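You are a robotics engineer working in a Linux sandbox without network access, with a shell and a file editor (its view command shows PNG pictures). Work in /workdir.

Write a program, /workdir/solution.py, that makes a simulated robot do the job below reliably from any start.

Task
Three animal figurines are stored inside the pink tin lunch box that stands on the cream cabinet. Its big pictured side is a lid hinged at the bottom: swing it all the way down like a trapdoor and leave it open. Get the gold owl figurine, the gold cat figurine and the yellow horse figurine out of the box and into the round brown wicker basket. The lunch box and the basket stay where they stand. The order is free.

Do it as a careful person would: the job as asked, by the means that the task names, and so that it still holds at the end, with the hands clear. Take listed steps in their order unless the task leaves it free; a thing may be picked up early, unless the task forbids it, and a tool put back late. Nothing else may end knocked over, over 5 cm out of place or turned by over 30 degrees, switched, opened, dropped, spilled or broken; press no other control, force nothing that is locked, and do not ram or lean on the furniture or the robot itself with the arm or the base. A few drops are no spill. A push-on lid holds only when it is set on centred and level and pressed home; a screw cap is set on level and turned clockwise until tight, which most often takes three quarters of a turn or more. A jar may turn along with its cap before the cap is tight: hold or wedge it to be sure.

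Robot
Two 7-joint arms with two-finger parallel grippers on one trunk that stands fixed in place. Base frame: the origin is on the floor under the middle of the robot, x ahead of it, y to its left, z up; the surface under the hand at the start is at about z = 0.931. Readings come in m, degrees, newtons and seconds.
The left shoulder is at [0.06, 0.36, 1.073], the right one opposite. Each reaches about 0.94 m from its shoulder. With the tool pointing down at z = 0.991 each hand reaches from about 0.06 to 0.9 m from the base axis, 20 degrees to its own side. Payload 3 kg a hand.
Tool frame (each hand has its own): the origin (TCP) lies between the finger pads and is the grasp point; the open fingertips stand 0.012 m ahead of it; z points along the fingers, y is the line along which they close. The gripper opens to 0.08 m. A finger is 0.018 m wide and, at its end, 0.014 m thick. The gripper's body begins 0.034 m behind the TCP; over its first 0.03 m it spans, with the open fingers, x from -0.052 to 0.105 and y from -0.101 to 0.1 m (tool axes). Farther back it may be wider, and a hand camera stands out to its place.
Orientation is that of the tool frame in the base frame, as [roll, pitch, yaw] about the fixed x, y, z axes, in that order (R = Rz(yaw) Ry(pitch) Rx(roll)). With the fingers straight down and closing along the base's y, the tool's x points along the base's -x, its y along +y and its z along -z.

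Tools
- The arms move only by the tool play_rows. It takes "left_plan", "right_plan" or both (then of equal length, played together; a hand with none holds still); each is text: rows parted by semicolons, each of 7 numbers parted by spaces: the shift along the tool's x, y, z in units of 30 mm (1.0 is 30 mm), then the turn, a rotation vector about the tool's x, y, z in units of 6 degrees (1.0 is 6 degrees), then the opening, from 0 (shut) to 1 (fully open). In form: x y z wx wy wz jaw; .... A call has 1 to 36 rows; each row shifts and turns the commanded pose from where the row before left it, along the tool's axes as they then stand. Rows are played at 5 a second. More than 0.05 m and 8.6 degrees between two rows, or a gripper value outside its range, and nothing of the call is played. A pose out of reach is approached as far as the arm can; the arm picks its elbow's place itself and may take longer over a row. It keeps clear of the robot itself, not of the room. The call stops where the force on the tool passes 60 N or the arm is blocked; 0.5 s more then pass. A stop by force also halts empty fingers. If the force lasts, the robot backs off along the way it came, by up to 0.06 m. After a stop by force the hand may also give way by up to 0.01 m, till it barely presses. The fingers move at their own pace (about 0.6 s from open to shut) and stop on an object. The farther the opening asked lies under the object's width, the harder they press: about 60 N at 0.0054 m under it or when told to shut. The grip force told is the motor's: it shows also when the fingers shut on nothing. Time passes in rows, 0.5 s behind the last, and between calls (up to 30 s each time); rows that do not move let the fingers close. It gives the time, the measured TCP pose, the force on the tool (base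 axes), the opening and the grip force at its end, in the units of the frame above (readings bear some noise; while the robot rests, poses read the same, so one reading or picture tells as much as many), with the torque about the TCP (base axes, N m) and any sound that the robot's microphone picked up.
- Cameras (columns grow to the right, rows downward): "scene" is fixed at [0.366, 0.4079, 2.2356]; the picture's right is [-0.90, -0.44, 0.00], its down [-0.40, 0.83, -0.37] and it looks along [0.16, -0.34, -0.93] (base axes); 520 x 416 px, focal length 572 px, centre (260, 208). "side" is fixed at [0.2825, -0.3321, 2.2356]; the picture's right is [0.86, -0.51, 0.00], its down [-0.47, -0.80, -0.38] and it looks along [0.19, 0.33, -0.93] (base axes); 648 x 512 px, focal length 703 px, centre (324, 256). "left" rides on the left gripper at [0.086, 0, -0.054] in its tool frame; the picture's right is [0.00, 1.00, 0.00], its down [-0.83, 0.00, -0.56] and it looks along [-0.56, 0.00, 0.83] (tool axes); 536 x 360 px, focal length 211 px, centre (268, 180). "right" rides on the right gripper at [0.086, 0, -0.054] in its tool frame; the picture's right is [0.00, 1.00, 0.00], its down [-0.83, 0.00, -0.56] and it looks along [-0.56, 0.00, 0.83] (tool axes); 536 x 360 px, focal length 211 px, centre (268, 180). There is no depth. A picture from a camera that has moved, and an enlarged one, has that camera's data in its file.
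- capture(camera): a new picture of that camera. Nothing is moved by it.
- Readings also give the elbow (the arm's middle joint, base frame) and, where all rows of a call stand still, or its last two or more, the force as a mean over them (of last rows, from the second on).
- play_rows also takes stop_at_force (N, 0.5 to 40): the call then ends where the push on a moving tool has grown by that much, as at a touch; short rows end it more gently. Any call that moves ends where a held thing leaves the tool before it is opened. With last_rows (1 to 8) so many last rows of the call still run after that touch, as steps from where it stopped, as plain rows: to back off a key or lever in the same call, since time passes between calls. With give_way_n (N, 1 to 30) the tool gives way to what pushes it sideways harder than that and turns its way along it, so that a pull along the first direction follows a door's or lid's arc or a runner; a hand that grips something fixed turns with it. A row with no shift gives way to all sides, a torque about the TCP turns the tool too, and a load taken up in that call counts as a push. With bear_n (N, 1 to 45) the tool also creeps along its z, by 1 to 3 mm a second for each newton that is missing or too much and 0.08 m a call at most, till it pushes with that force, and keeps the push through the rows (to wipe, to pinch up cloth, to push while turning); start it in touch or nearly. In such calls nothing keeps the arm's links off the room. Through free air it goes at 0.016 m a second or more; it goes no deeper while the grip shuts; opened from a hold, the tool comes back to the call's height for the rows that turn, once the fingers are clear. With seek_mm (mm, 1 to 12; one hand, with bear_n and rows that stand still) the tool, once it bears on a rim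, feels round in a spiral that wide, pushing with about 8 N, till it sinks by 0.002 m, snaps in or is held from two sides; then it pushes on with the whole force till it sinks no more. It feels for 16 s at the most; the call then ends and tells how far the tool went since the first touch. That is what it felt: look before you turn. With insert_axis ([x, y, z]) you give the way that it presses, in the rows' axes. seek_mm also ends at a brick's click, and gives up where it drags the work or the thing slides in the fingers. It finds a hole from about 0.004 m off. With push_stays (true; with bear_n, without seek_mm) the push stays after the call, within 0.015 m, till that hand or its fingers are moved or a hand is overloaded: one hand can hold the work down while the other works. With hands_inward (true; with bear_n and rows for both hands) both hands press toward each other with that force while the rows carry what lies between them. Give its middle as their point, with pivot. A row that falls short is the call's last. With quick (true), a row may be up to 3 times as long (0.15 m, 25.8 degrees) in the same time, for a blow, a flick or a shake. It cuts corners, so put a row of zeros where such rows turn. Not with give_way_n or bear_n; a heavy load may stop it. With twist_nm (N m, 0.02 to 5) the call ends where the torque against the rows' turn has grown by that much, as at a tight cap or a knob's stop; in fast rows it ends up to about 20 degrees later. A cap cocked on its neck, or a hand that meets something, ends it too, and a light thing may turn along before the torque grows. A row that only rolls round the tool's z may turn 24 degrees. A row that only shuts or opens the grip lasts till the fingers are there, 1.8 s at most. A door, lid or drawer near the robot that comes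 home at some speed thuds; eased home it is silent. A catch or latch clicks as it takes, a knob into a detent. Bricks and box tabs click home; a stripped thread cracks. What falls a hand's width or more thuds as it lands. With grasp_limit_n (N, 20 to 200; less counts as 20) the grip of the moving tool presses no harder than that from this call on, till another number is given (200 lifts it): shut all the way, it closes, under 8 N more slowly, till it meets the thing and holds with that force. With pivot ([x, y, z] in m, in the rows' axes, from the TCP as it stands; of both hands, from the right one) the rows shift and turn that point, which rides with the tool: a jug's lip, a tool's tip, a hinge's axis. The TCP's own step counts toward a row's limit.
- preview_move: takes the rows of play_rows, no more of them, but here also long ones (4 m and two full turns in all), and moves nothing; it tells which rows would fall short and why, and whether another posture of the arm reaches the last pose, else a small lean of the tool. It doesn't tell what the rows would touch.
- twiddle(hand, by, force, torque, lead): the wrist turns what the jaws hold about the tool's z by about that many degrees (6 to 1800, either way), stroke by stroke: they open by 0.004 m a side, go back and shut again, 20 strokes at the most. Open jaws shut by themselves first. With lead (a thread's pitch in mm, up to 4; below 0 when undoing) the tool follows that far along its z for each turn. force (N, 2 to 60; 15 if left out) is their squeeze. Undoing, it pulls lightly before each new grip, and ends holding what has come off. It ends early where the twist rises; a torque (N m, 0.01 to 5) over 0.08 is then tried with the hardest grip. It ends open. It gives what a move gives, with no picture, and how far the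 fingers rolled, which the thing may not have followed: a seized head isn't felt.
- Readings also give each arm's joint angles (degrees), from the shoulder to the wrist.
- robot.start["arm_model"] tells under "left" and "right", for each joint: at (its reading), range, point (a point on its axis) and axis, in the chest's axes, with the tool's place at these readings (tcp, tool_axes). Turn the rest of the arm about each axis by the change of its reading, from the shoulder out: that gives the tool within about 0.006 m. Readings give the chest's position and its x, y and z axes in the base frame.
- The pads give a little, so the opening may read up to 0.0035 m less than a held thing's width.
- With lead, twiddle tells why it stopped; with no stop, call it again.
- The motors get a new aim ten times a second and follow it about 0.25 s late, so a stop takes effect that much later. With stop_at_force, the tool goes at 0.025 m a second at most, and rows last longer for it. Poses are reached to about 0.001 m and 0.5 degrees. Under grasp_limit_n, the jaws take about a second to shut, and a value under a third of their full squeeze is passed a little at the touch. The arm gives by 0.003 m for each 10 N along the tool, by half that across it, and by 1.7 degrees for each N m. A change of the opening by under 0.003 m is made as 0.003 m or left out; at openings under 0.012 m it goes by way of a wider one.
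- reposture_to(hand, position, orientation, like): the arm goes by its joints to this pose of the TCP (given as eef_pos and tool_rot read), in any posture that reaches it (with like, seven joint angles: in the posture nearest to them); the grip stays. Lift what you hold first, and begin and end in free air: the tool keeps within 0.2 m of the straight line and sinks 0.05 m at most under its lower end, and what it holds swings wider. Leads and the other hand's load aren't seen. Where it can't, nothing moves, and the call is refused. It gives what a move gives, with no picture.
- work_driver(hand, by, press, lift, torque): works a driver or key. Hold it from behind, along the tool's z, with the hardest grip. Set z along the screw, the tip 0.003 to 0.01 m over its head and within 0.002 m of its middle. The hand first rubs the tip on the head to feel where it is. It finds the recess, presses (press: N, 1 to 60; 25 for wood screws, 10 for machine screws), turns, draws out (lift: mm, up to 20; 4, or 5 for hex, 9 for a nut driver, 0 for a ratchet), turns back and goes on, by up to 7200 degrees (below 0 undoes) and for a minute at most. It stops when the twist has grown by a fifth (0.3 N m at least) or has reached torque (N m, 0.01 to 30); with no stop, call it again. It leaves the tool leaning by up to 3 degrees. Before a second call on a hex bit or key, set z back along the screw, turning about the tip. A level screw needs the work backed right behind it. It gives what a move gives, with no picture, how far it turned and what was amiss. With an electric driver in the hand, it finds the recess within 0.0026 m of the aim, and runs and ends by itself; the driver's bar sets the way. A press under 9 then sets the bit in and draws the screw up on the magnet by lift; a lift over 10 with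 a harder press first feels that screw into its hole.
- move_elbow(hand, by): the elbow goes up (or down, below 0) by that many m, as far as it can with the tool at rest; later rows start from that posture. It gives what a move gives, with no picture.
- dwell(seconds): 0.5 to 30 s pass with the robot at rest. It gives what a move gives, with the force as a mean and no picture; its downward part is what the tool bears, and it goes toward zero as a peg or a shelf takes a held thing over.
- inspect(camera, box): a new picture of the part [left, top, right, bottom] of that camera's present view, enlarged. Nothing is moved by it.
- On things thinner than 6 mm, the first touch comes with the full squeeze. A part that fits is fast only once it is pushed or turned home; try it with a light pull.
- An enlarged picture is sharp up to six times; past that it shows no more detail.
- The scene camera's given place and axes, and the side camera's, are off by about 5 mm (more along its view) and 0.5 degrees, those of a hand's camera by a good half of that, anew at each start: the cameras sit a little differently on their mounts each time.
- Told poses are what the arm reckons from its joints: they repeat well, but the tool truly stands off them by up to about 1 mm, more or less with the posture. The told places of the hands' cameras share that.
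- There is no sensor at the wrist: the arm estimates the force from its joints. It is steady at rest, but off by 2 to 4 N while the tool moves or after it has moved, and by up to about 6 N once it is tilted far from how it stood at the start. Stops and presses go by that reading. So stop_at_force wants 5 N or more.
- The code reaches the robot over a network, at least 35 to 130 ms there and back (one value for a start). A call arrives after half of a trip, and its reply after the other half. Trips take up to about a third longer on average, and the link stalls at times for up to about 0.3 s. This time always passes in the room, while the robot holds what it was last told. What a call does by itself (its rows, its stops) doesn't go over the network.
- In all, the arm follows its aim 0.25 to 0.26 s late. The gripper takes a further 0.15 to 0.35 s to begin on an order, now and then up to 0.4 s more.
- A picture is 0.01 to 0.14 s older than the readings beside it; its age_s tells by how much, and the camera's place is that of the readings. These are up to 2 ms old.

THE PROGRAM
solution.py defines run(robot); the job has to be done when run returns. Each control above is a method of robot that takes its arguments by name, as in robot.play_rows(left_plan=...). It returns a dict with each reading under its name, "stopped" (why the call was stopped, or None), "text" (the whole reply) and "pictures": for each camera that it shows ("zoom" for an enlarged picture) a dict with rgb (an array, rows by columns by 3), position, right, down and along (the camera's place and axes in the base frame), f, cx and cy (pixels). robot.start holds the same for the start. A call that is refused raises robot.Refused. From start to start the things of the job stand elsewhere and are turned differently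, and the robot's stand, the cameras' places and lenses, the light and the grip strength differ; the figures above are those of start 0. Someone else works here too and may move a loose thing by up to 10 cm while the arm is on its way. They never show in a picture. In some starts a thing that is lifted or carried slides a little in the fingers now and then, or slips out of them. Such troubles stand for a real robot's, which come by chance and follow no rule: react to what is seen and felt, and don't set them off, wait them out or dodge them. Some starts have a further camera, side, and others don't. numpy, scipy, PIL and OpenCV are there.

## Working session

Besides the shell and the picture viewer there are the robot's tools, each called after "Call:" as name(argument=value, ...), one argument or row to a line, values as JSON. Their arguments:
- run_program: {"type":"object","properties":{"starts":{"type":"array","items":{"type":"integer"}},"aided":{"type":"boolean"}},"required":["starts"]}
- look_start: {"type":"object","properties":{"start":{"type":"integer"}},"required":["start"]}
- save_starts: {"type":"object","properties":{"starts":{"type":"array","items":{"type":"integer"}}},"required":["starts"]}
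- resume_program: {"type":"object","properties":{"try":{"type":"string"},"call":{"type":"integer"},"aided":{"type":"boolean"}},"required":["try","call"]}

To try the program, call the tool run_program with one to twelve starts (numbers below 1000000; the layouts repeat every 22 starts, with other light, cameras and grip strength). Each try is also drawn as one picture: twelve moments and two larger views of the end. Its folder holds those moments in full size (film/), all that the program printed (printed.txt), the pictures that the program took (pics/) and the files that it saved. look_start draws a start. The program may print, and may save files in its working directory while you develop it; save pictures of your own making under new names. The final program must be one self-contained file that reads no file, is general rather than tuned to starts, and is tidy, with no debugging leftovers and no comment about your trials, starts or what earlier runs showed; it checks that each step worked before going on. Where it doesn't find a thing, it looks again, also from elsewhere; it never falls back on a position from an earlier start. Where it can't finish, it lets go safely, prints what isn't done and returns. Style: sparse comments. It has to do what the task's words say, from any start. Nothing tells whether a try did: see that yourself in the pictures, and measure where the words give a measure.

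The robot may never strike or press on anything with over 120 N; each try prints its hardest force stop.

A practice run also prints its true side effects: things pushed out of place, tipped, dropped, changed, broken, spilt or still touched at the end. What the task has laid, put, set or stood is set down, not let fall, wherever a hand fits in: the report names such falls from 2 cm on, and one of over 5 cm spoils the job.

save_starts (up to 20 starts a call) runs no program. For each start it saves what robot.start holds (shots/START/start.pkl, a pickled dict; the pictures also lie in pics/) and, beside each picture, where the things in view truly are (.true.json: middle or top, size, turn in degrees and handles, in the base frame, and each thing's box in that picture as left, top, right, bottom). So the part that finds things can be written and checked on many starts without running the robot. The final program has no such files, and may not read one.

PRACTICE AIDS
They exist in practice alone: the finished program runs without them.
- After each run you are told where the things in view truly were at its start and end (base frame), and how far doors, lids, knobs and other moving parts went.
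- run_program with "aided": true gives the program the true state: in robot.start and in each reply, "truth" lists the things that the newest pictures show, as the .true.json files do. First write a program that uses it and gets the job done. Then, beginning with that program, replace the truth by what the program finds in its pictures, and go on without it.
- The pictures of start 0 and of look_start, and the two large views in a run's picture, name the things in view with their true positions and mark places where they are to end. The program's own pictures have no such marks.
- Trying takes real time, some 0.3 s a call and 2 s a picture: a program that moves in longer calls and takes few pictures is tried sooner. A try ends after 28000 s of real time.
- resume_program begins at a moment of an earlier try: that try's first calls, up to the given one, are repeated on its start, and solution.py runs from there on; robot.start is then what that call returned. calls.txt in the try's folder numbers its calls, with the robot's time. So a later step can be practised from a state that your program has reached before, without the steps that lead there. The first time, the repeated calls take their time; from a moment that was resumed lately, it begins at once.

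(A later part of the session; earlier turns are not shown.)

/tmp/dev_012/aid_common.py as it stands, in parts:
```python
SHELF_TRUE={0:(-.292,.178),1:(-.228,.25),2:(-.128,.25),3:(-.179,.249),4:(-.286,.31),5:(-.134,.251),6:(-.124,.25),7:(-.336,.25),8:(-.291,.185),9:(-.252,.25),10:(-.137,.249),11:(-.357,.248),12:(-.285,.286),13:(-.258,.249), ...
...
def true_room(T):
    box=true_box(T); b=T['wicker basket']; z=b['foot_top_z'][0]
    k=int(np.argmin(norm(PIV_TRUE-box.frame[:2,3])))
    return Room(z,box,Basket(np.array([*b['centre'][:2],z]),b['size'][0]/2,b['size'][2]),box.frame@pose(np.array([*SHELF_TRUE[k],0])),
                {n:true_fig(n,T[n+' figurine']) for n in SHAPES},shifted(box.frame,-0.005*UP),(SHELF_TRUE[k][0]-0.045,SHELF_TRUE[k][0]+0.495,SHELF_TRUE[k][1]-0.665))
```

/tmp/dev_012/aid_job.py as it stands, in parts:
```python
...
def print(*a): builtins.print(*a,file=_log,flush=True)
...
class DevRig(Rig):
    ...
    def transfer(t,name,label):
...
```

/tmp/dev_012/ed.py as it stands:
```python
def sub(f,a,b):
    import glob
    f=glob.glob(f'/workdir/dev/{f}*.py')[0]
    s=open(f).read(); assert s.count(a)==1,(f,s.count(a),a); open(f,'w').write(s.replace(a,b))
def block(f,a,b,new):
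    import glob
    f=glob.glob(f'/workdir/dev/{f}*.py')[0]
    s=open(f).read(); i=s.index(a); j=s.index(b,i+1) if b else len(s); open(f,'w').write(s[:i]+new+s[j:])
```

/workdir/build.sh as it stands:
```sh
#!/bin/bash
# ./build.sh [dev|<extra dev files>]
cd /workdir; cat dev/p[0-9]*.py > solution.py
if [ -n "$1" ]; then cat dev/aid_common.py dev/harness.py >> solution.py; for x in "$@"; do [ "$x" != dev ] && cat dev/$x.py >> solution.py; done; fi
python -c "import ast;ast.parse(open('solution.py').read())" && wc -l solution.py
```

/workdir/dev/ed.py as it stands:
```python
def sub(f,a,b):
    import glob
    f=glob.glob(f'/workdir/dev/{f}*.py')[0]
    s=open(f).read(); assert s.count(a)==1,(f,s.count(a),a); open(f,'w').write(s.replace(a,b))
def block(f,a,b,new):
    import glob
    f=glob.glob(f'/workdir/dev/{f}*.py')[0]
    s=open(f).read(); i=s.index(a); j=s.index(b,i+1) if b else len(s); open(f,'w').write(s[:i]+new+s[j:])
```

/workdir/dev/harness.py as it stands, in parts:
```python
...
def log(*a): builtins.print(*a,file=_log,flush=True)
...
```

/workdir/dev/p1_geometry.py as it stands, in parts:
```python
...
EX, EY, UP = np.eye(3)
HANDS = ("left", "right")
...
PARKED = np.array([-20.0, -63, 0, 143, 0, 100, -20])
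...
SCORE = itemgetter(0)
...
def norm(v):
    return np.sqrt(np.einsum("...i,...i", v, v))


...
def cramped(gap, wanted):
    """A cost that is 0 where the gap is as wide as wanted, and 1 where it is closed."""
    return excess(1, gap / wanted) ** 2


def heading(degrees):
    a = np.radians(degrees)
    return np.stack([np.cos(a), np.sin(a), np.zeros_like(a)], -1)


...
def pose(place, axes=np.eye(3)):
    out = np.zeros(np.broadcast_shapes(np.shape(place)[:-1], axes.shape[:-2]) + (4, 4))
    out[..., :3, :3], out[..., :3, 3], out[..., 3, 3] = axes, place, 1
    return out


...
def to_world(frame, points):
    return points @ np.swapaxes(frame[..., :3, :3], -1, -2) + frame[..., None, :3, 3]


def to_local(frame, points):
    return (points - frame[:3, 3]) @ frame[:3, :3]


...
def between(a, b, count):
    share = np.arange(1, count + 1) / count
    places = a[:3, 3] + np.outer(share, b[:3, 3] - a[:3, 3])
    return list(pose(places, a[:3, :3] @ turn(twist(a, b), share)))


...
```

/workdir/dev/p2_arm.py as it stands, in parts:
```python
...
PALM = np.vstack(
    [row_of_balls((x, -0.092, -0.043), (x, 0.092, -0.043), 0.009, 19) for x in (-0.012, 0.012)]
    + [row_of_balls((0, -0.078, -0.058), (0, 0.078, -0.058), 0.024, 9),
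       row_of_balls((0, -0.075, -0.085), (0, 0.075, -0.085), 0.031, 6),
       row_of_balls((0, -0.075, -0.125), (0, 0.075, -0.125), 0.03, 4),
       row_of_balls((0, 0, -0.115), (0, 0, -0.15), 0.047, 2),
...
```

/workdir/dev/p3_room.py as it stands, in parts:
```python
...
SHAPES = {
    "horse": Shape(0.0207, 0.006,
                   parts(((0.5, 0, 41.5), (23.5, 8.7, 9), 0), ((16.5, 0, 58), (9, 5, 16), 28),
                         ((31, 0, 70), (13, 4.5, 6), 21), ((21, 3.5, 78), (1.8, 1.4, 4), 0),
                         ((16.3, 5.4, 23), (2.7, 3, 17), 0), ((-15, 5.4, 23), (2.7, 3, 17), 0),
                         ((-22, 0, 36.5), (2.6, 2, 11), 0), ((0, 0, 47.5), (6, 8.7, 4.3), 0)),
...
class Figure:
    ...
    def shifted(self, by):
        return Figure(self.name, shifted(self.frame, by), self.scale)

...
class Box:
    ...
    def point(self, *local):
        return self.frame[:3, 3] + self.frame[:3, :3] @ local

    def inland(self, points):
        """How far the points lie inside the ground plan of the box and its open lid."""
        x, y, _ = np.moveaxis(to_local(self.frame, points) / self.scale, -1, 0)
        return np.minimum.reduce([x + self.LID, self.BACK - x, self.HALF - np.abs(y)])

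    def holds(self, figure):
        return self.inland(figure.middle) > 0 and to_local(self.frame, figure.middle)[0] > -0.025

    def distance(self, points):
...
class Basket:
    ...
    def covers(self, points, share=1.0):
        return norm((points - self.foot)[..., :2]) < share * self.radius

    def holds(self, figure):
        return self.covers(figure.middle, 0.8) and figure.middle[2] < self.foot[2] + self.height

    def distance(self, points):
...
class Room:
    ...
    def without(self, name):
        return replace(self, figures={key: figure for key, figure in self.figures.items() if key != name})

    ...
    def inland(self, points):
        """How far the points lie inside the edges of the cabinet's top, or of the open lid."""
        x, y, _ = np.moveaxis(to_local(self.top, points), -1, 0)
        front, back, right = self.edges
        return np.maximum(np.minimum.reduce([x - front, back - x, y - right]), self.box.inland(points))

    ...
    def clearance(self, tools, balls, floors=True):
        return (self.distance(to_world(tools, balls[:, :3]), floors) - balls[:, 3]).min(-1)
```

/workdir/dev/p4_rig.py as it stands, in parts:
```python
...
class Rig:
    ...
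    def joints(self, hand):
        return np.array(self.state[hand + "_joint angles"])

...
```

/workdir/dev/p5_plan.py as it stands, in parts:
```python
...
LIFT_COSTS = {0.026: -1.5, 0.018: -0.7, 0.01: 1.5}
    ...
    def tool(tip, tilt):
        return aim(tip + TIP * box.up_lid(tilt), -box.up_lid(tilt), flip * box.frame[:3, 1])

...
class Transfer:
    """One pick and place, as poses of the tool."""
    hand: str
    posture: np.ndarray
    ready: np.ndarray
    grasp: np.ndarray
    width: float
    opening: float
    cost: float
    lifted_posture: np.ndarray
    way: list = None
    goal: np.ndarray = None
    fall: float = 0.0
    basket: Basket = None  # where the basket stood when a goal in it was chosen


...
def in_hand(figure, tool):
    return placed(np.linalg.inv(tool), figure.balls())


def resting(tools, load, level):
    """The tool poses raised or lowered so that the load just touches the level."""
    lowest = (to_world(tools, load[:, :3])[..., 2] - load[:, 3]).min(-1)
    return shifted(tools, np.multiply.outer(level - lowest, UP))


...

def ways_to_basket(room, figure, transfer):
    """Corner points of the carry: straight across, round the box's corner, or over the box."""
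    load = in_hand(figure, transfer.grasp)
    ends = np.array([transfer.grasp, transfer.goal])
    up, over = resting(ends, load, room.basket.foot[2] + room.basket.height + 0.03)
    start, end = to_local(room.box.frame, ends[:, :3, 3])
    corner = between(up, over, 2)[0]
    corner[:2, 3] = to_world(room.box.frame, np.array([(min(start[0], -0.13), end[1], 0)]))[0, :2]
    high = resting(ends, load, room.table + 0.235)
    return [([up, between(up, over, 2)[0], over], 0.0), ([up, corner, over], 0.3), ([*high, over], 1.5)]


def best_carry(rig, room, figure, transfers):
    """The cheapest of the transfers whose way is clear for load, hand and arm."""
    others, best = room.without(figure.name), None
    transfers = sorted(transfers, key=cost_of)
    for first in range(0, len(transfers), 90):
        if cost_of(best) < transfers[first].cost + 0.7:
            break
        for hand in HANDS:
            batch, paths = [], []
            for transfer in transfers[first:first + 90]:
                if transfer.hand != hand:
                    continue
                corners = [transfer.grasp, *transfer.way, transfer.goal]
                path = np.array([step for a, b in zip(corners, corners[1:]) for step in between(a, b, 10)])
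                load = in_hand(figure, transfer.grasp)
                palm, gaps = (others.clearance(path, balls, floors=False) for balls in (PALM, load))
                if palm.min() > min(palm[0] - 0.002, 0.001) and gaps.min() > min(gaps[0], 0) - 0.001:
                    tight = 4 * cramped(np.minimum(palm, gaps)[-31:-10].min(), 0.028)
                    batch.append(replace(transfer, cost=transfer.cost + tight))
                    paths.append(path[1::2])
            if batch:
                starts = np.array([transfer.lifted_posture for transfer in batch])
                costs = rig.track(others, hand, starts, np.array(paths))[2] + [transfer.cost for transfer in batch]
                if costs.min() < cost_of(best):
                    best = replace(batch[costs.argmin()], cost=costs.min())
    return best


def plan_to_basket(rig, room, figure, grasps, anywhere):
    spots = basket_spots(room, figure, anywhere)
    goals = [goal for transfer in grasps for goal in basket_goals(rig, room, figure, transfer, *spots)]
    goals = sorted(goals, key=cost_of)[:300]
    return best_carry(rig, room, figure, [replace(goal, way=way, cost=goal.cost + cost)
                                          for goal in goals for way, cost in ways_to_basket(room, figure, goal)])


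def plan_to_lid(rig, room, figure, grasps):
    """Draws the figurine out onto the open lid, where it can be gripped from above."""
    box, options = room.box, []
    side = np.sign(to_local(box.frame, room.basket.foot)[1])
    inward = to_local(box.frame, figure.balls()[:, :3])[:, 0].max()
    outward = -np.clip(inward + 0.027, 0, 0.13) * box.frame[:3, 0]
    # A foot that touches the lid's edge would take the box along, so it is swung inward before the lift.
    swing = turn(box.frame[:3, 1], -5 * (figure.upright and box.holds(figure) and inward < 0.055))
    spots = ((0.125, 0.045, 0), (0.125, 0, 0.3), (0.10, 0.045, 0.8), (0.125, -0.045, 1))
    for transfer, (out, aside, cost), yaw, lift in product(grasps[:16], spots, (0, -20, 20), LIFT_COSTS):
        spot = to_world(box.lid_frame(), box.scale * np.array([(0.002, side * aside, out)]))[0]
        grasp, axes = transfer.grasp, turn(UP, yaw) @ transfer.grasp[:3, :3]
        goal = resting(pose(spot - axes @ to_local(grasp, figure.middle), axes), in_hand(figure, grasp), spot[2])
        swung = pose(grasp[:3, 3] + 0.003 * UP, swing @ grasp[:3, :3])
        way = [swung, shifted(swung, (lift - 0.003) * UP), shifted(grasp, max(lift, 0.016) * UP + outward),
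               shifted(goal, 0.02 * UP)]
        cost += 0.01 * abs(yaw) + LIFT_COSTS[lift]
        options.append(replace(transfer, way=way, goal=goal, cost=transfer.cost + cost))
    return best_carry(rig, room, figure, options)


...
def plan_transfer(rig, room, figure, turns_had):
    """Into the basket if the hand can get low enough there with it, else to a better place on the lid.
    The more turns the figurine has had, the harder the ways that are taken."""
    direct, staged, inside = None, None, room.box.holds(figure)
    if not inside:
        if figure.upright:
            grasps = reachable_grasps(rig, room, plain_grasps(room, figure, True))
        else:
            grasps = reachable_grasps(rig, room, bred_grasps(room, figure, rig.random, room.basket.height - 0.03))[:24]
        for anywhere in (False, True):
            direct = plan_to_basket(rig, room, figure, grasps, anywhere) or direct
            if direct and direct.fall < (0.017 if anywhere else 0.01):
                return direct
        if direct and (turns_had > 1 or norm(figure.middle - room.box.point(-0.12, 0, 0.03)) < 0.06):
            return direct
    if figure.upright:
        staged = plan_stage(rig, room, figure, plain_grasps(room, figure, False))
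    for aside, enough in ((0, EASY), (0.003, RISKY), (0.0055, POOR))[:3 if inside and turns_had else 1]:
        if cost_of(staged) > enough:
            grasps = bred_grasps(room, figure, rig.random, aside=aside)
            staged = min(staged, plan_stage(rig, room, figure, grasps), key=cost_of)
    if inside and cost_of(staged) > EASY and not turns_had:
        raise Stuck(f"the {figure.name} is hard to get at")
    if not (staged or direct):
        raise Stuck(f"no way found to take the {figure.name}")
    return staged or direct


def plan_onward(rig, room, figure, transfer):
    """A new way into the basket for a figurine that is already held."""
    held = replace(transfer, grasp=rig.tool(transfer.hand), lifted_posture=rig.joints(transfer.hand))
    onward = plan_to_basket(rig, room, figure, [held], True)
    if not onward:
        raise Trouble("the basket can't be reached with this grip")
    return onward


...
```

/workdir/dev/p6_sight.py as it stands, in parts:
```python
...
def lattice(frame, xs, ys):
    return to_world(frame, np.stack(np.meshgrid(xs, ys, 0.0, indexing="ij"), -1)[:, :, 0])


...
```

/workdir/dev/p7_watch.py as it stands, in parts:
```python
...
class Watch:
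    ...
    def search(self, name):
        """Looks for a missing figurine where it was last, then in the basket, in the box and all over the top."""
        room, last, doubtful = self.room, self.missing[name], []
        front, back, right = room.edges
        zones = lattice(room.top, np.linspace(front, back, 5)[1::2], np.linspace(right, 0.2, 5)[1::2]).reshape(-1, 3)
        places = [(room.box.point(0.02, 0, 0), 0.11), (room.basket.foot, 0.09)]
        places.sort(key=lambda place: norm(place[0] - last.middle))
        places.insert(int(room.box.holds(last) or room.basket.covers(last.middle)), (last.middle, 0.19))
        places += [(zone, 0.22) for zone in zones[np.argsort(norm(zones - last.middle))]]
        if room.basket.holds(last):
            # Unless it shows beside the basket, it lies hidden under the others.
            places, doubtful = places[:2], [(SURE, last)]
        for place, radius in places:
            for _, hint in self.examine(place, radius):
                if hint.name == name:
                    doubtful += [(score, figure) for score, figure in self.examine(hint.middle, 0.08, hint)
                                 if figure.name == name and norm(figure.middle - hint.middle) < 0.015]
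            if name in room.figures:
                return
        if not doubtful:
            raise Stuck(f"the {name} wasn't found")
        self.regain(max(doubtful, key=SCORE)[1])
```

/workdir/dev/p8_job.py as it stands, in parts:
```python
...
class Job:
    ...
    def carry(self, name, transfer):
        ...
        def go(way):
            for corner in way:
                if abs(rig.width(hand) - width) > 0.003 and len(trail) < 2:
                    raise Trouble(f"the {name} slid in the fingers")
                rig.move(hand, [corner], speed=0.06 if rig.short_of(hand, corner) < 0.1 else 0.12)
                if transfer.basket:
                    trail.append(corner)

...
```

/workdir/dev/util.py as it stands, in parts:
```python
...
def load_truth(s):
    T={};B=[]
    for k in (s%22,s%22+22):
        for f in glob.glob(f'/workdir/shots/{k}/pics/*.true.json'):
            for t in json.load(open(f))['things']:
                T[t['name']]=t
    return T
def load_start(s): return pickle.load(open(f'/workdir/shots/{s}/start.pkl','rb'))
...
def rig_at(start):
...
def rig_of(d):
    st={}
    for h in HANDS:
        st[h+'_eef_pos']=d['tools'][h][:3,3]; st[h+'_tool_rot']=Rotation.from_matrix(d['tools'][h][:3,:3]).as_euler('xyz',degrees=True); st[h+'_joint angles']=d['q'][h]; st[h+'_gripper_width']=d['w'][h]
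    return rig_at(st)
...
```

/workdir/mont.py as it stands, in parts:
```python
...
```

```bash
cd /workdir/dev && export OMP_NUM_THREADS=1 && cat > t34.py <<'EOF'
from util import *
import time
D=np.array([22,28,54,65,77,99,110,2,5,16,21,40,48,83,88,91,101,102,108,115,121,5,5,6,7,20,37,41,54,59,67,68,83,86,97,97,103,141,159,130])/1000
def risk(room,p):
    P=(p+D[:,None,None]*heading(np.arange(0,360,10.))).reshape(-1,3)
    mid=np.linspace(p,P,8); mid[...,2]=room.table+0.02
    blocked=(replace(room,figures={}).distance(mid,floors=False)<0.008).any(0)
    return ((room.inland(P)<0)&~blocked).mean(), ((room.box.inland(P)>0)&(to_local(room.box.frame,P)[:,0]>0.0)&~blocked).mean()
tot=[]
for k in eval(sys.argv[1]):
    rig=rig_at(load_start(k)); room=true_room(load_truth(k)); room.box.angle=88.2
    s='%d front %.0f basket %s'%(k,room.edges[0]*1000,(to_local(room.box.frame,room.basket.foot)[:2]*1000).round())
    for h in HANDS: rig.state[h+'_joint angles']=PARKED
    for n in SHAPES:
        s+=' || '+n[0]
        for _ in range(3):
            f=room.figures[n]; t0=time.process_time()
            try: t=plan_transfer(rig,room,f,False)
            except Trouble: s+=' NONE!!!'; del room.figures[n]; break
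            room.figures[n]=replace(f,frame=t.goal@np.linalg.inv(t.grasp)@f.frame)
            if t.basket:
                m=to_local(t.grasp,f.middle); high=[to_world(w,m[None])[0] for w in t.way if w[2,3]>t.grasp[2,3]+0.06]
                r=risk(room,high[0]); tot.append(r)
                s+=' %s from %s up %s off %.2f in %.2f c%.1f f%.0f %.0fs'%(t.hand[0],(to_local(room.box.frame,f.middle)[:2]*1000).round().astype(int),(to_local(room.box.frame,high[0])[:2]*1000).round().astype(int),*r,t.cost,t.fall*1000,time.process_time()-t0); break
            s+=' L%.1f'%t.cost
    print(s,flush=True)
print('mean',np.mean(tot,0))
EOF
(timeout 550 python t34.py "range(0,22,2)" > /tmp/a.txt 2>&1 & timeout 550 python t34.py "range(1,22,2)" > /tmp/b.txt 2>&1 & wait); sort -n /tmp/a.txt /tmp/b.txt | cut -d'|' -f1-3
```

```text
0 front -337 basket [-131. -369.] || h L3.6 l from [-125  -45] up [-125  -45] off 0.00 in 0.01 c0.3 f0 1s 
mean [0.0364 0.0097]
mean [0.0523 0.0099]
1 front -273 basket [ -54. -334.] || h L1.8 l from [-126  -46] up [-126  -46] off 0.00 in 0.01 c0.4 f0 1s 
2 front -173 basket [ -59. -254.] || h L0.6 l from [-126  -46] up [-126  -46] off 0.20 in 0.01 c0.9 f0 2s 
3 front -224 basket [ 186. -253.] || h L0.7 r from [-128  -46] up [-128  -46] off 0.05 in 0.01 c1.0 f0 1s 
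4 front -331 basket [   5. -276.] || h L0.7 r from [-128  -46] up [-128  -46] off 0.00 in 0.01 c0.4 f0 1s 
5 front -179 basket [  76. -309.] || h L0.4 r from [-122  -44] up [-122  -44] off 0.16 in 0.01 c0.3 f0 1s 
6 front -169 basket [ -92. -336.] || h L0.6 l from [-126  -45] up [-126  -45] off 0.20 in 0.01 c0.9 f0 2s 
7 front -381 basket [ -12. -336.] || h L1.4 r from [-125  -45] up [-125  -45] off 0.00 in 0.01 c1.5 f0 1s 
8 front -336 basket [ 105. -357.] || h L4.3 r from [-125  -45] up [-125  -45] off 0.00 in 0.01 c0.7 f0 1s 
9 front -297 basket [ -23. -294.] || h L0.6 r from [-123  -44] up [-123  -44] off 0.00 in 0.01 c0.4 f0 1s 
10 front -182 basket [ 249. -316.] || h L0.7 r from [-120  -43] up [-120  -43] off 0.14 in 0.01 c2.1 f3 1s 
11 front -402 basket [ -66. -303.] || h L1.8 l from [-125  -45] up [-125  -45] off 0.00 in 0.01 c1.6 f0 1s 
12 front -330 basket [  96. -224.] || h L1.0 r from [-126  -45] up [-126  -45] off 0.00 in 0.01 c2.2 f3 1s 
13 front -303 basket [ -95. -301.] || h L1.1 l from [-125  -45] up [-125  -45] off 0.00 in 0.01 c0.3 f0 1s 
14 front -332 basket [-174. -241.] || h L0.8 l from [-125  -45] up [-125  -45] off 0.00 in 0.01 c0.4 f0 1s 
15 front -176 basket [ -81. -254.] || h L0.7 l from [-126  -45] up [-126  -45] off 0.19 in 0.01 c0.9 f0 2s 
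16 front -230 basket [  -7. -292.] || h L0.6 r from [-124  -45] up [-124  -45] off 0.03 in 0.01 c0.4 f0 1s 
17 front -335 basket [  20. -248.] || h L1.0 r from [-125  -45] up [-125  -45] off 0.00 in 0.01 c1.1 f0 1s 
18 front -339 basket [ -89. -373.] || h L4.6 l from [-123  -44] up [-123  -44] off 0.00 in 0.01 c0.3 f0 1s 
19 front -419 basket [-146. -308.] || h L0.3 r from [-125  -45] up [-125  -45] off 0.00 in 0.01 c0.9 f0 1s 
20 front -298 basket [   4. -293.] || h L1.2 l from [-123  -44] up [-123  -44] off 0.00 in 0.01 c0.3 f0 1s 
21 front -335 basket [-139. -299.] || h L0.4 l from [-120  -43] up [-120  -43] off 0.00 in 0.01 c0.3 f0 1s 
```

```bash
cd /workdir && python - <<'EOF'
import glob,json,cv2,numpy as np
fs=sorted(glob.glob('runs/041_start160/pics/*_zoom.png'))
out=[]
for f in fs:
    j=json.load(open(f[:-3]+'json'))
    if j['position'][2]<1.8 and j['f']>450: out.append(f)
print(len(out),j.keys())
ims=[]
for f in out[-40:]:
    im=cv2.resize(cv2.imread(f),(160,160)); cv2.putText(im,f[-12:-9],(2,14),0,0.5,(0,255,0),1); ims.append(im)
cv2.imwrite('v/a.png',np.vstack([np.hstack(ims[i:i+8]) for i in range(0,40,8)]))
EOF
```

```text
70 dict_keys(['position', 'right', 'down', 'along', 'f', 'cx', 'cy', 'age_s'])
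```

View /workdir/v/a.png

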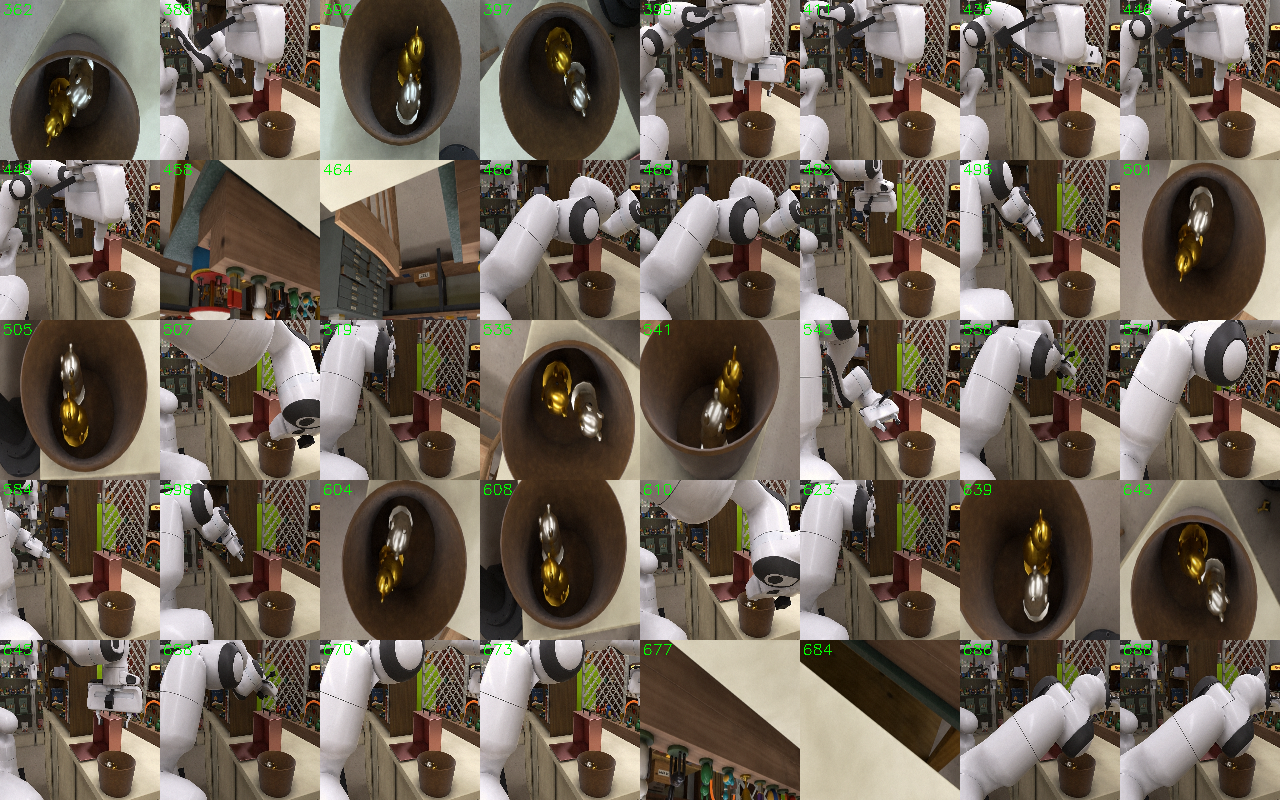

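```bash
cd /workdir && cat runs/030_start131/printed.txt; cat > /tmp/e.py <<'EOF'
import sys; sys.path.insert(0,'/workdir/dev')
from ed import *
sub('p5','''    lifted_posture: np.ndarray
    way: list = None
''','''    lifted_posture: np.ndarray
    way: list = ()
''')
block('p5','def ways_to_basket(','def best_carry(','''def led_inland(room, figure, transfer):
    """Near the cabinet's edge, where a figurine could fall to the floor, the way first leads off that edge."""
    shifts = lattice(pose(np.zeros(3), room.top[:3, :3]), *[np.arange(-8, 9) * 0.015] * 2).reshape(-1, 3)
    places = figure.middle + shifts
    detours = norm(shifts) + norm(places - room.basket.foot) - norm(figure.middle - room.basket.foot)
    costs = 15 * cramped(room.inland(places), 0.14) + 12 * detours + 0.5 * shifts.any(1)
    others, low = room.without(figure.name), shifted(transfer.grasp, 0.018 * UP)
    hand = np.vstack([PALM, in_hand(figure, transfer.grasp)])
    for cost, shift in sorted(zip(costs, shifts), key=SCORE):
        if not shift.any():
            return replace(transfer, cost=transfer.cost + cost)
        if others.clearance(shifted(low, np.linspace(shift / 4, shift, 4)), hand, floors=False).min() > 0.02:
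            return replace(transfer, way=[low, shifted(low, shift)], cost=transfer.cost + cost)


def ways_to_basket(room, figure, transfer):
    """Corner points of the carry: straight across, round the box's corner, or over the box."""
    load = in_hand(figure, transfer.grasp)
    ends = np.array([transfer.grasp, *transfer.way, transfer.goal])[-2:]
    up, over = resting(ends, load, room.basket.foot[2] + room.basket.height + 0.03)
    start, end = to_local(room.box.frame, ends[:, :3, 3])
    corner = between(up, over, 2)[0]
    corner[:2, 3] = to_world(room.box.frame, np.array([(min(start[0], -0.13), end[1], 0)]))[0, :2]
    high = resting(ends, load, room.table + 0.235)
    ways = [([up, between(up, over, 2)[0]], 0.0), ([up, corner], 0.3), (high, 1.5)]
    return [([*transfer.way, *way, over], cost + 3 * cramped(room.inland(way[1][:3, 3]), 0.14)) for way, cost in ways]


''')
sub('p5','paths.append(path[1::2])','paths.append(path[np.linspace(1, len(path) - 1, 20, dtype=int)])')
sub('p5','''        for anywhere in (False, True):
''','''        grasps = [led_inland(room, figure, transfer) for transfer in grasps]
        for anywhere in (False, True):
''')
sub('p5','held = replace(transfer, grasp=rig.tool(transfer.hand), lifted_posture=rig.joints(transfer.hand))','held = replace(transfer, grasp=rig.tool(transfer.hand), lifted_posture=rig.joints(transfer.hand), way=[])')
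sub('p5','cost += 0.01 * abs(yaw) + LIFT_COSTS[lift]','cost += 0.01 * abs(yaw) + LIFT_COSTS[lift] + 8 * cramped(room.inland(spot), 0.1)')
sub('p8','and len(trail) < 2:','and len(trail) < len(way) - 1:')
sub('p7','''        if not doubtful:
            raise Stuck''','''        # A doubtful find is tested by gripping it, which one in the basket never is.
        doubtful = [find for find in doubtful if room.basket.covers(last.middle) or not room.basket.holds(find[1])]
        if not doubtful:
            raise Stuck''')
EOF
python /tmp/e.py && ./build.sh && cd dev && export OMP_NUM_THREADS=1 && head -n 8 util.py | cut -c1-200; (timeout 550 python t34.py "[2,3,5,0]" > /tmp/a.txt 2>&1 & timeout 550 python t34.py "[6,10,15,16]" > /tmp/b.txt 2>&1 & wait); sort -n /tmp/a.txt /tmp/b.txt
```

```text
Not done: the cat isn't in the basket (no way found to take the cat).
2139 solution.py
import json,glob,pickle,sys,os
sys.path.insert(0,'/workdir')
import numpy as np,cv2
from mont import mont
np.set_printoptions(precision=4, suppress=True, linewidth=200)
for f in sorted(glob.glob('/workdir/%s/p[0-9]*.py'%os.environ.get('SRC','dev'))): exec(compile(open(f).read(),f,'exec'))
exec(open('/workdir/dev/aid_common.py').read())
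def load_truth(s):
0 front -337 basket [-131. -369.] || h L3.6 l from [-125  -45] up [-125  -45] off 0.00 in 0.01 c0.3 f0 1s || c L2.8 l from [-125  -45] up [-125  -45] off 0.00 in 0.01 c0.4 f0 2s || o L3.0 l from [-125  -45] up [-125  -45] off 0.00 in 0.01 c0.4 f0 2s
mean [0.0057 0.0295]
mean [0.0103 0.0205]
2 front -173 basket [ -59. -254.] || h L2.1 l from [-101  -46] up [ -41 -136] off 0.01 in 0.03 c1.8 f0 3s || c L3.5 l from [-101  -46] up [ -56 -136] off 0.02 in 0.03 c1.9 f0 3s || o L3.7 r from [-101  -46] up [ -56 -121] off 0.02 in 0.05 c2.4 f0 5s
3 front -224 basket [ 186. -253.] || h L0.6 r from [-128  -46] up [-83 -76] off 0.00 in 0.06 c1.8 f0 2s || c L1.3 r from [-128  -46] up [ -83 -106] off 0.00 in 0.04 c2.8 f0 2s || o L2.1 r from [-128  -46] up [-83 -76] off 0.00 in 0.06 c3.8 f6 5s
5 front -179 basket [  76. -309.] || h L1.4 r from [-97 -44] up [ -37 -134] off 0.00 in 0.03 c0.9 f0 3s || c L3.7 r from [-97 -44] up [ -37 -164] off 0.00 in 0.01 c1.1 f0 3s || o L4.5 r from [-97 -44] up [ -52 -149] off 0.01 in 0.01 c1.1 f0 4s
6 front -169 basket [ -92. -336.] || h L2.2 l from [-101  -45] up [ -41 -165] off 0.01 in 0.01 c2.1 f0 3s || c L3.2 r from [-101  -45] up [ -56 -165] off 0.02 in 0.01 c2.9 f0 3s || o L3.9 r from [-101  -45] up [ -41 -165] off 0.01 in 0.01 c3.6 f0 5s
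10 front -182 basket [ 249. -316.] || h L1.6 r from [-96 -43] up [ -36 -118] off 0.00 in 0.06 c3.8 f6 3s || c L4.8 r from [-96 -43] up [ -36 -163] off 0.00 in 0.01 c4.3 f9 3s || o L4.8 r from [-96 -43] up [ -66 -163] off 0.02 in 0.01 c4.0 f6 4s
15 front -176 basket [ -81. -254.] || h L2.0 l from [-101  -45] up [ -41 -135] off 0.01 in 0.03 c1.9 f0 3s || c L3.2 l from [-101  -45] up [ -71 -120] off 0.03 in 0.04 c2.9 f0 3s || o L3.5 r from [-101  -45] up [ -56 -135] off 0.01 in 0.03 c2.7 f0 5s
16 front -230 basket [  -7. -292.] || h L0.6 r from [-124  -45] up [ -79 -135] off 0.00 in 0.02 c0.9 f0 2s || c L2.1 l from [-124  -45] up [ -79 -135] off 0.00 in 0.02 c0.8 f0 2s || o L2.9 r from [-124  -45] up [ -94 -135] off 0.01 in 0.01 c1.1 f0 3s
```

```bash
cd /workdir && cat > /tmp/e.py <<'EOF'
import sys; sys.path.insert(0,'/workdir/dev')
from ed import *
block('p5','def led_inland(','    hand = np.vstack([PALM, in_hand(figure, transfer.grasp)])','''def led_inland(room, figure, transfer):
    """Near the cabinet's edge, where a figurine could fall to the floor, the way first leads to open ground."""
    shifts = lattice(pose(np.zeros(3), room.top[:3, :3]), *[np.arange(-8, 9) * 0.015] * 2).reshape(-1, 3)
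    places = figure.middle + shifts
    detours = norm(shifts) + norm(places - room.basket.foot) - norm(figure.middle - room.basket.foot)
    costs = (15 * cramped(room.inland(places), 0.14) + 4 * cramped(norm(places - room.box.point(0, 0, 0.04)), 0.2)
             + 12 * detours + 0.6 * shifts.any(1))
    others, low = room.without(figure.name), shifted(transfer.grasp, 0.02 * UP)
''')
block('p5','        grasps = [led_inland(','        if direct and (turns_had > 1','''        led = [led_inland(room, figure, transfer) for transfer in grasps]
        for anywhere in (False, True):
            direct = plan_to_basket(rig, room, figure, led, anywhere) or direct
            if direct and direct.fall < (0.017 if anywhere else 0.01):
                return direct
        direct = direct or plan_to_basket(rig, room, figure, grasps, True)
''')
EOF
python /tmp/e.py && ./build.sh && cd dev && export OMP_NUM_THREADS=1; (timeout 550 python t34.py "[2,3,5,0,7]" > /tmp/a.txt 2>&1 & timeout 550 python t34.py "[6,10,15,16,1]" > /tmp/b.txt 2>&1 & wait); sort -n /tmp/a.txt /tmp/b.txt | sed 's/from \[[^]]*\] //g; s/basket \[[^]]*\]//'; python - <<'EOF'
from util import *
import re
E=[]
for f in sorted(glob.glob('/workdir/runs/0[234][09]_*/log.txt')):
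    k=int(re.search(r'start(\d+)',f).group(1))%22
    m=re.findall(r'find_furniture.*array\(\[([^\]]*)\]\)\)',open(f).read())
    if m:
        e=np.array([float(x) for x in m[-1].split(',')]); t=np.array((SHELF_TRUE[k][0]-0.045,SHELF_TRUE[k][0]+0.495,SHELF_TRUE[k][1]-0.665))
        E.append(e-t)
        if abs(e-t).max()>0.025: print(f[14:26],k,e,t)
print(len(E),np.median(E,0))
EOF
```

```text
2141 solution.py
0 front -337  || h L3.6 l up [-125  -45] off 0.00 in 0.01 c0.8 f0 1s || c L2.8 l up [-125  -45] off 0.00 in 0.01 c0.9 f0 2s || o L3.0 l up [-125  -45] off 0.00 in 0.01 c0.9 f0 3s
mean [0.0037 0.0152]
mean [0.0071 0.0121]
1 front -273  || h L1.8 l up [-126  -46] off 0.00 in 0.01 c0.8 f0 1s || c L1.9 l up [-126  -46] off 0.00 in 0.01 c0.8 f0 2s || o L2.5 r up [-126  -46] off 0.00 in 0.01 c0.8 f0 3s
2 front -173  || h L2.1 l up [ -41 -136] off 0.01 in 0.03 c2.2 f0 3s || c L3.5 l up [ -56 -136] off 0.02 in 0.03 c2.3 f0 3s || o L3.7 r up [ -56 -121] off 0.02 in 0.05 c2.9 f0 4s
3 front -224  || h L0.6 r up [ -23 -166] off 0.00 in 0.00 c1.5 f0 2s || c L1.3 r up [ -23 -166] off 0.00 in 0.00 c2.0 f0 2s || o L2.1 r up [ -53 -166] off 0.00 in 0.01 c3.6 f6 3s
5 front -179  || h L1.4 r up [ -37 -164] off 0.00 in 0.01 c1.1 f0 2s || c L3.7 r up [ -37 -164] off 0.00 in 0.01 c1.3 f0 2s || o L4.5 r up [ -52 -164] off 0.01 in 0.01 c1.3 f0 3s
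6 front -169  || h L2.2 l up [ -41 -165] off 0.01 in 0.01 c2.2 f0 2s || c L3.2 r up [ -56 -165] off 0.02 in 0.01 c3.0 f0 2s || o L3.9 r up [ -41 -165] off 0.01 in 0.01 c3.8 f0 4s
7 front -381  || h L1.4 r up [-125  -45] off 0.00 in 0.01 c2.0 f0 1s || c L2.8 r up [-125  -45] off 0.00 in 0.01 c1.0 f0 1s || o L2.9 r up [-125  -45] off 0.00 in 0.01 c1.6 f0 2s
10 front -182  || h L1.6 r up [ -21 -163] off 0.00 in 0.01 c2.7 f3 2s || c L4.8 r up [ -21 -163] off 0.00 in 0.01 c3.1 f3 2s || o L4.8 r up [ -36 -163] off 0.00 in 0.01 c5.2 f12 4s
15 front -176  || h L2.0 l up [ -41 -135] off 0.01 in 0.03 c2.3 f0 2s || c L3.2 l up [ -71 -135] off 0.03 in 0.03 c3.2 f0 3s || o L3.5 r up [ -56 -135] off 0.01 in 0.03 c3.1 f0 4s
16 front -230  || h L0.6 r up [ -79 -165] off 0.00 in 0.00 c1.1 f0 2s || c L2.1 l up [ -79 -165] off 0.00 in 0.00 c1.0 f0 2s || o L2.9 r up [ -79 -165] off 0.00 in 0.00 c1.2 f0 3s
32 [-0.0005 -0.001  -0.0025]
```

```bash
cd /workdir/dev && cat t8.py
```

```text
from util import *
import time
def scenario(k,kind,rng):
    room=true_room(load_truth(k)); room.box.angle=88.2
    name=rng.choice(list(SHAPES)); f=room.figures[name]
    for n,a in zip([n for n in SHAPES if n!=name],(0,120)):
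        room.figures[n]=replace(room.figures[n],frame=pose(room.basket.foot+0.032*heading(a)+0.005*UP,room.figures[n].frame[:3,:3]))
    ST=stances(name,f.scale,kind in 'ABE')
    for _ in range(5000):
        if kind=='A': g=f.shifted(-f.frame[:3,3])
        else: g=ST[rng.integers(len(ST))]
        if kind in 'ABC': p=room.box.point(rng.uniform(0.0,0.07),rng.uniform(-.09,.09),0)
        else: p=room.box.point(rng.uniform(-0.25,0.05),rng.uniform(-.35,.17),0)
        p[2]=room.level(p); g=g.shifted(p); b=g.balls()
        if (room.without(name).distance(b[:,:3]+0.001*UP,floors=False)-b[:,3]).min()>0 and room.inland(p)>0.03 and not room.basket.holds(g) and (kind in 'ABC')==room.box.holds(g) and (kind not in 'AB' or to_local(room.box.frame,p)[0]>0.023): break
    room.figures[name]=g
    return room,g
def where(room,g): return '%s n%.3f v%+.3f dir%4.0f'%(g.name[0],*to_local(room.box.frame,g.middle)[:2],np.degrees(np.arctan2(*(room.box.frame[:3,:3].T@g.frame[:3,0 if g.upright else 2])[1::-1])))
def gdesc(t,room):
    z=room.box.frame[:3,:3].T@t[:3,:3]
    return 'tilt%3.0f xz%+.1f yaw%4.0f roll%3.0f h%.3f'%(np.degrees(np.arccos(-z[2,2])),z[2,0],np.degrees(np.arctan(-z[0,1]/z[1,1])),np.degrees(np.arcsin(z[2,1])),t[2,3]-room.table)
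if __name__=='__main__':
  rig=rig_at(load_start(0))
  for h in HANDS: rig.state[h+'_joint angles']=PARKED
  for kind in sys.argv[1]:
    for i in eval(sys.argv[2]):
        rng=np.random.default_rng(i+100); room,g=scenario(i%22,kind,rng); t0=time.time()
        try:
            t=plan_transfer(rig,room,g,True)
            r='%s %s c%.1f pinch %.1f w%.3f gap %.4f fall %.3f '%(t.hand[0],'BASKET' if t.basket else 'lid',t.cost,pinch(g,0,t.grasp[None])[3][0],t.width,room.without(g.name).clearance(t.grasp,np.vstack([PALM,finger_balls(t.opening)])),t.fall)+gdesc(t.grasp,room)
        except Trouble as e: r='NONE !!!!'
        print(kind,i,where(room,g),'%.0fs'%(time.time()-t0),r,flush=True)
```

```bash
cd /workdir/dev && export OMP_NUM_THREADS=1; (timeout 560 python t8.py D "[2,5,6,10,15,24,27,28,32,37,46,49,50]" > /tmp/a.txt 2>&1 & timeout 560 python t8.py E "[2,5,6,10,15,24,27,28,32,37,46,49,50]" > /tmp/b.txt 2>&1 & wait); cut -c1-100 /tmp/a.txt /tmp/b.txt | sed 's/pinch.*gap/gap/'; cd .. && awk 'length>120' solution.py; ./build.sh dev
```

```text
D 2 c n-0.074 v+0.078 dir-139 10s r BASKET c10.9 gap 0.0040 fall 0.012 tilt 48 xz+0
D 5 h n-0.131 v-0.243 dir-116 6s l BASKET c2.7 gap 0.0090 fall 0.000 tilt 39 xz+0.4
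D 6 c n0.039 v-0.278 dir  63 20s r BASKET c12.3 gap 0.0047 fall 0.030 tilt 20 xz+0.
D 10 c n-0.096 v+0.021 dir-107 7s l BASKET c23.1 gap 0.0063 fall 0.038 tilt 19 xz-0
D 15 c n-0.069 v-0.067 dir -75 8s r BASKET c9.8 gap 0.0084 fall 0.006 tilt 38 xz+0.
D 24 o n-0.014 v+0.154 dir  41 7s r BASKET c7.9 gap 0.0058 fall 0.000 tilt 41 xz+0.
D 27 c n-0.009 v-0.187 dir -41 8s r BASKET c5.3 gap 0.0077 fall 0.000 tilt 53 xz+0.
D 28 o n-0.108 v-0.125 dir-132 16s r lid c1.0 gap 0.0067 fall 0.000 tilt  5 xz-0.1 
D 32 o n-0.089 v+0.139 dir 178 9s l lid c2.8 gap 0.0036 fall 0.000 tilt  6 xz+0.0 y
D 37 c n-0.110 v-0.103 dir -90 8s r BASKET c10.0 gap 0.0088 fall 0.000 tilt 37 xz+0
D 46 o n-0.136 v-0.129 dir  56 19s l lid c4.1 gap 0.0060 fall 0.000 tilt 28 xz+0.5 
D 49 h n-0.113 v-0.247 dir-176 8s r BASKET c10.3 gap 0.0072 fall 0.009 tilt 17 xz-0
D 50 c n-0.044 v+0.031 dir  93 20s r lid c9.6 gap 0.0045 fall 0.000 tilt 48 xz+0.7 
E 2 c n-0.074 v+0.078 dir  41 2s l BASKET c3.6 gap 0.0137 fall 0.000 tilt  0 xz+0.0
E 5 h n-0.131 v-0.243 dir-131 4s r BASKET c1.2 gap 0.0506 fall 0.000 tilt  0 xz+0.0
E 6 c n0.039 v-0.278 dir -72 1s r BASKET c2.8 gap 0.0098 fall 0.003 tilt 20 xz+0.3 
E 10 c n-0.096 v+0.021 dir -32 3s r BASKET c4.9 gap 0.0549 fall 0.003 tilt 20 xz-0.
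E 15 c n-0.069 v-0.067 dir-120 3s r BASKET c3.2 gap 0.0147 fall 0.000 tilt  0 xz+0.
E 24 o n-0.014 v+0.154 dir -94 2s l lid c0.9 gap 0.0080 fall 0.000 tilt 70 xz+0.9 
E 27 c n-0.009 v-0.187 dir-101 1s r BASKET c0.6 gap 0.0172 fall 0.000 tilt  0 xz+0.
E 28 o n-0.108 v-0.125 dir-132 5s r BASKET c2.6 gap 0.0202 fall 0.000 tilt  0 xz+0
E 32 o n-0.089 v+0.139 dir -47 6s r BASKET c8.0 gap 0.0209 fall 0.012 tilt 30 xz-0
E 37 c n-0.110 v-0.103 dir  60 4s r BASKET c3.5 gap 0.0132 fall 0.000 tilt 10 xz-0.
E 46 o n-0.136 v-0.129 dir -79 6s r BASKET c5.5 gap 0.0201 fall 0.000 tilt 10 xz-0
E 49 h n-0.113 v-0.247 dir -41 3s r BASKET c1.3 gap 0.0474 fall 0.000 tilt  0 xz+0.
E 50 c n-0.044 v+0.031 dir 108 1s l lid c2.3 gap 0.0114 fall 0.000 tilt 65 xz+0.9 y
2232 solution.py
```

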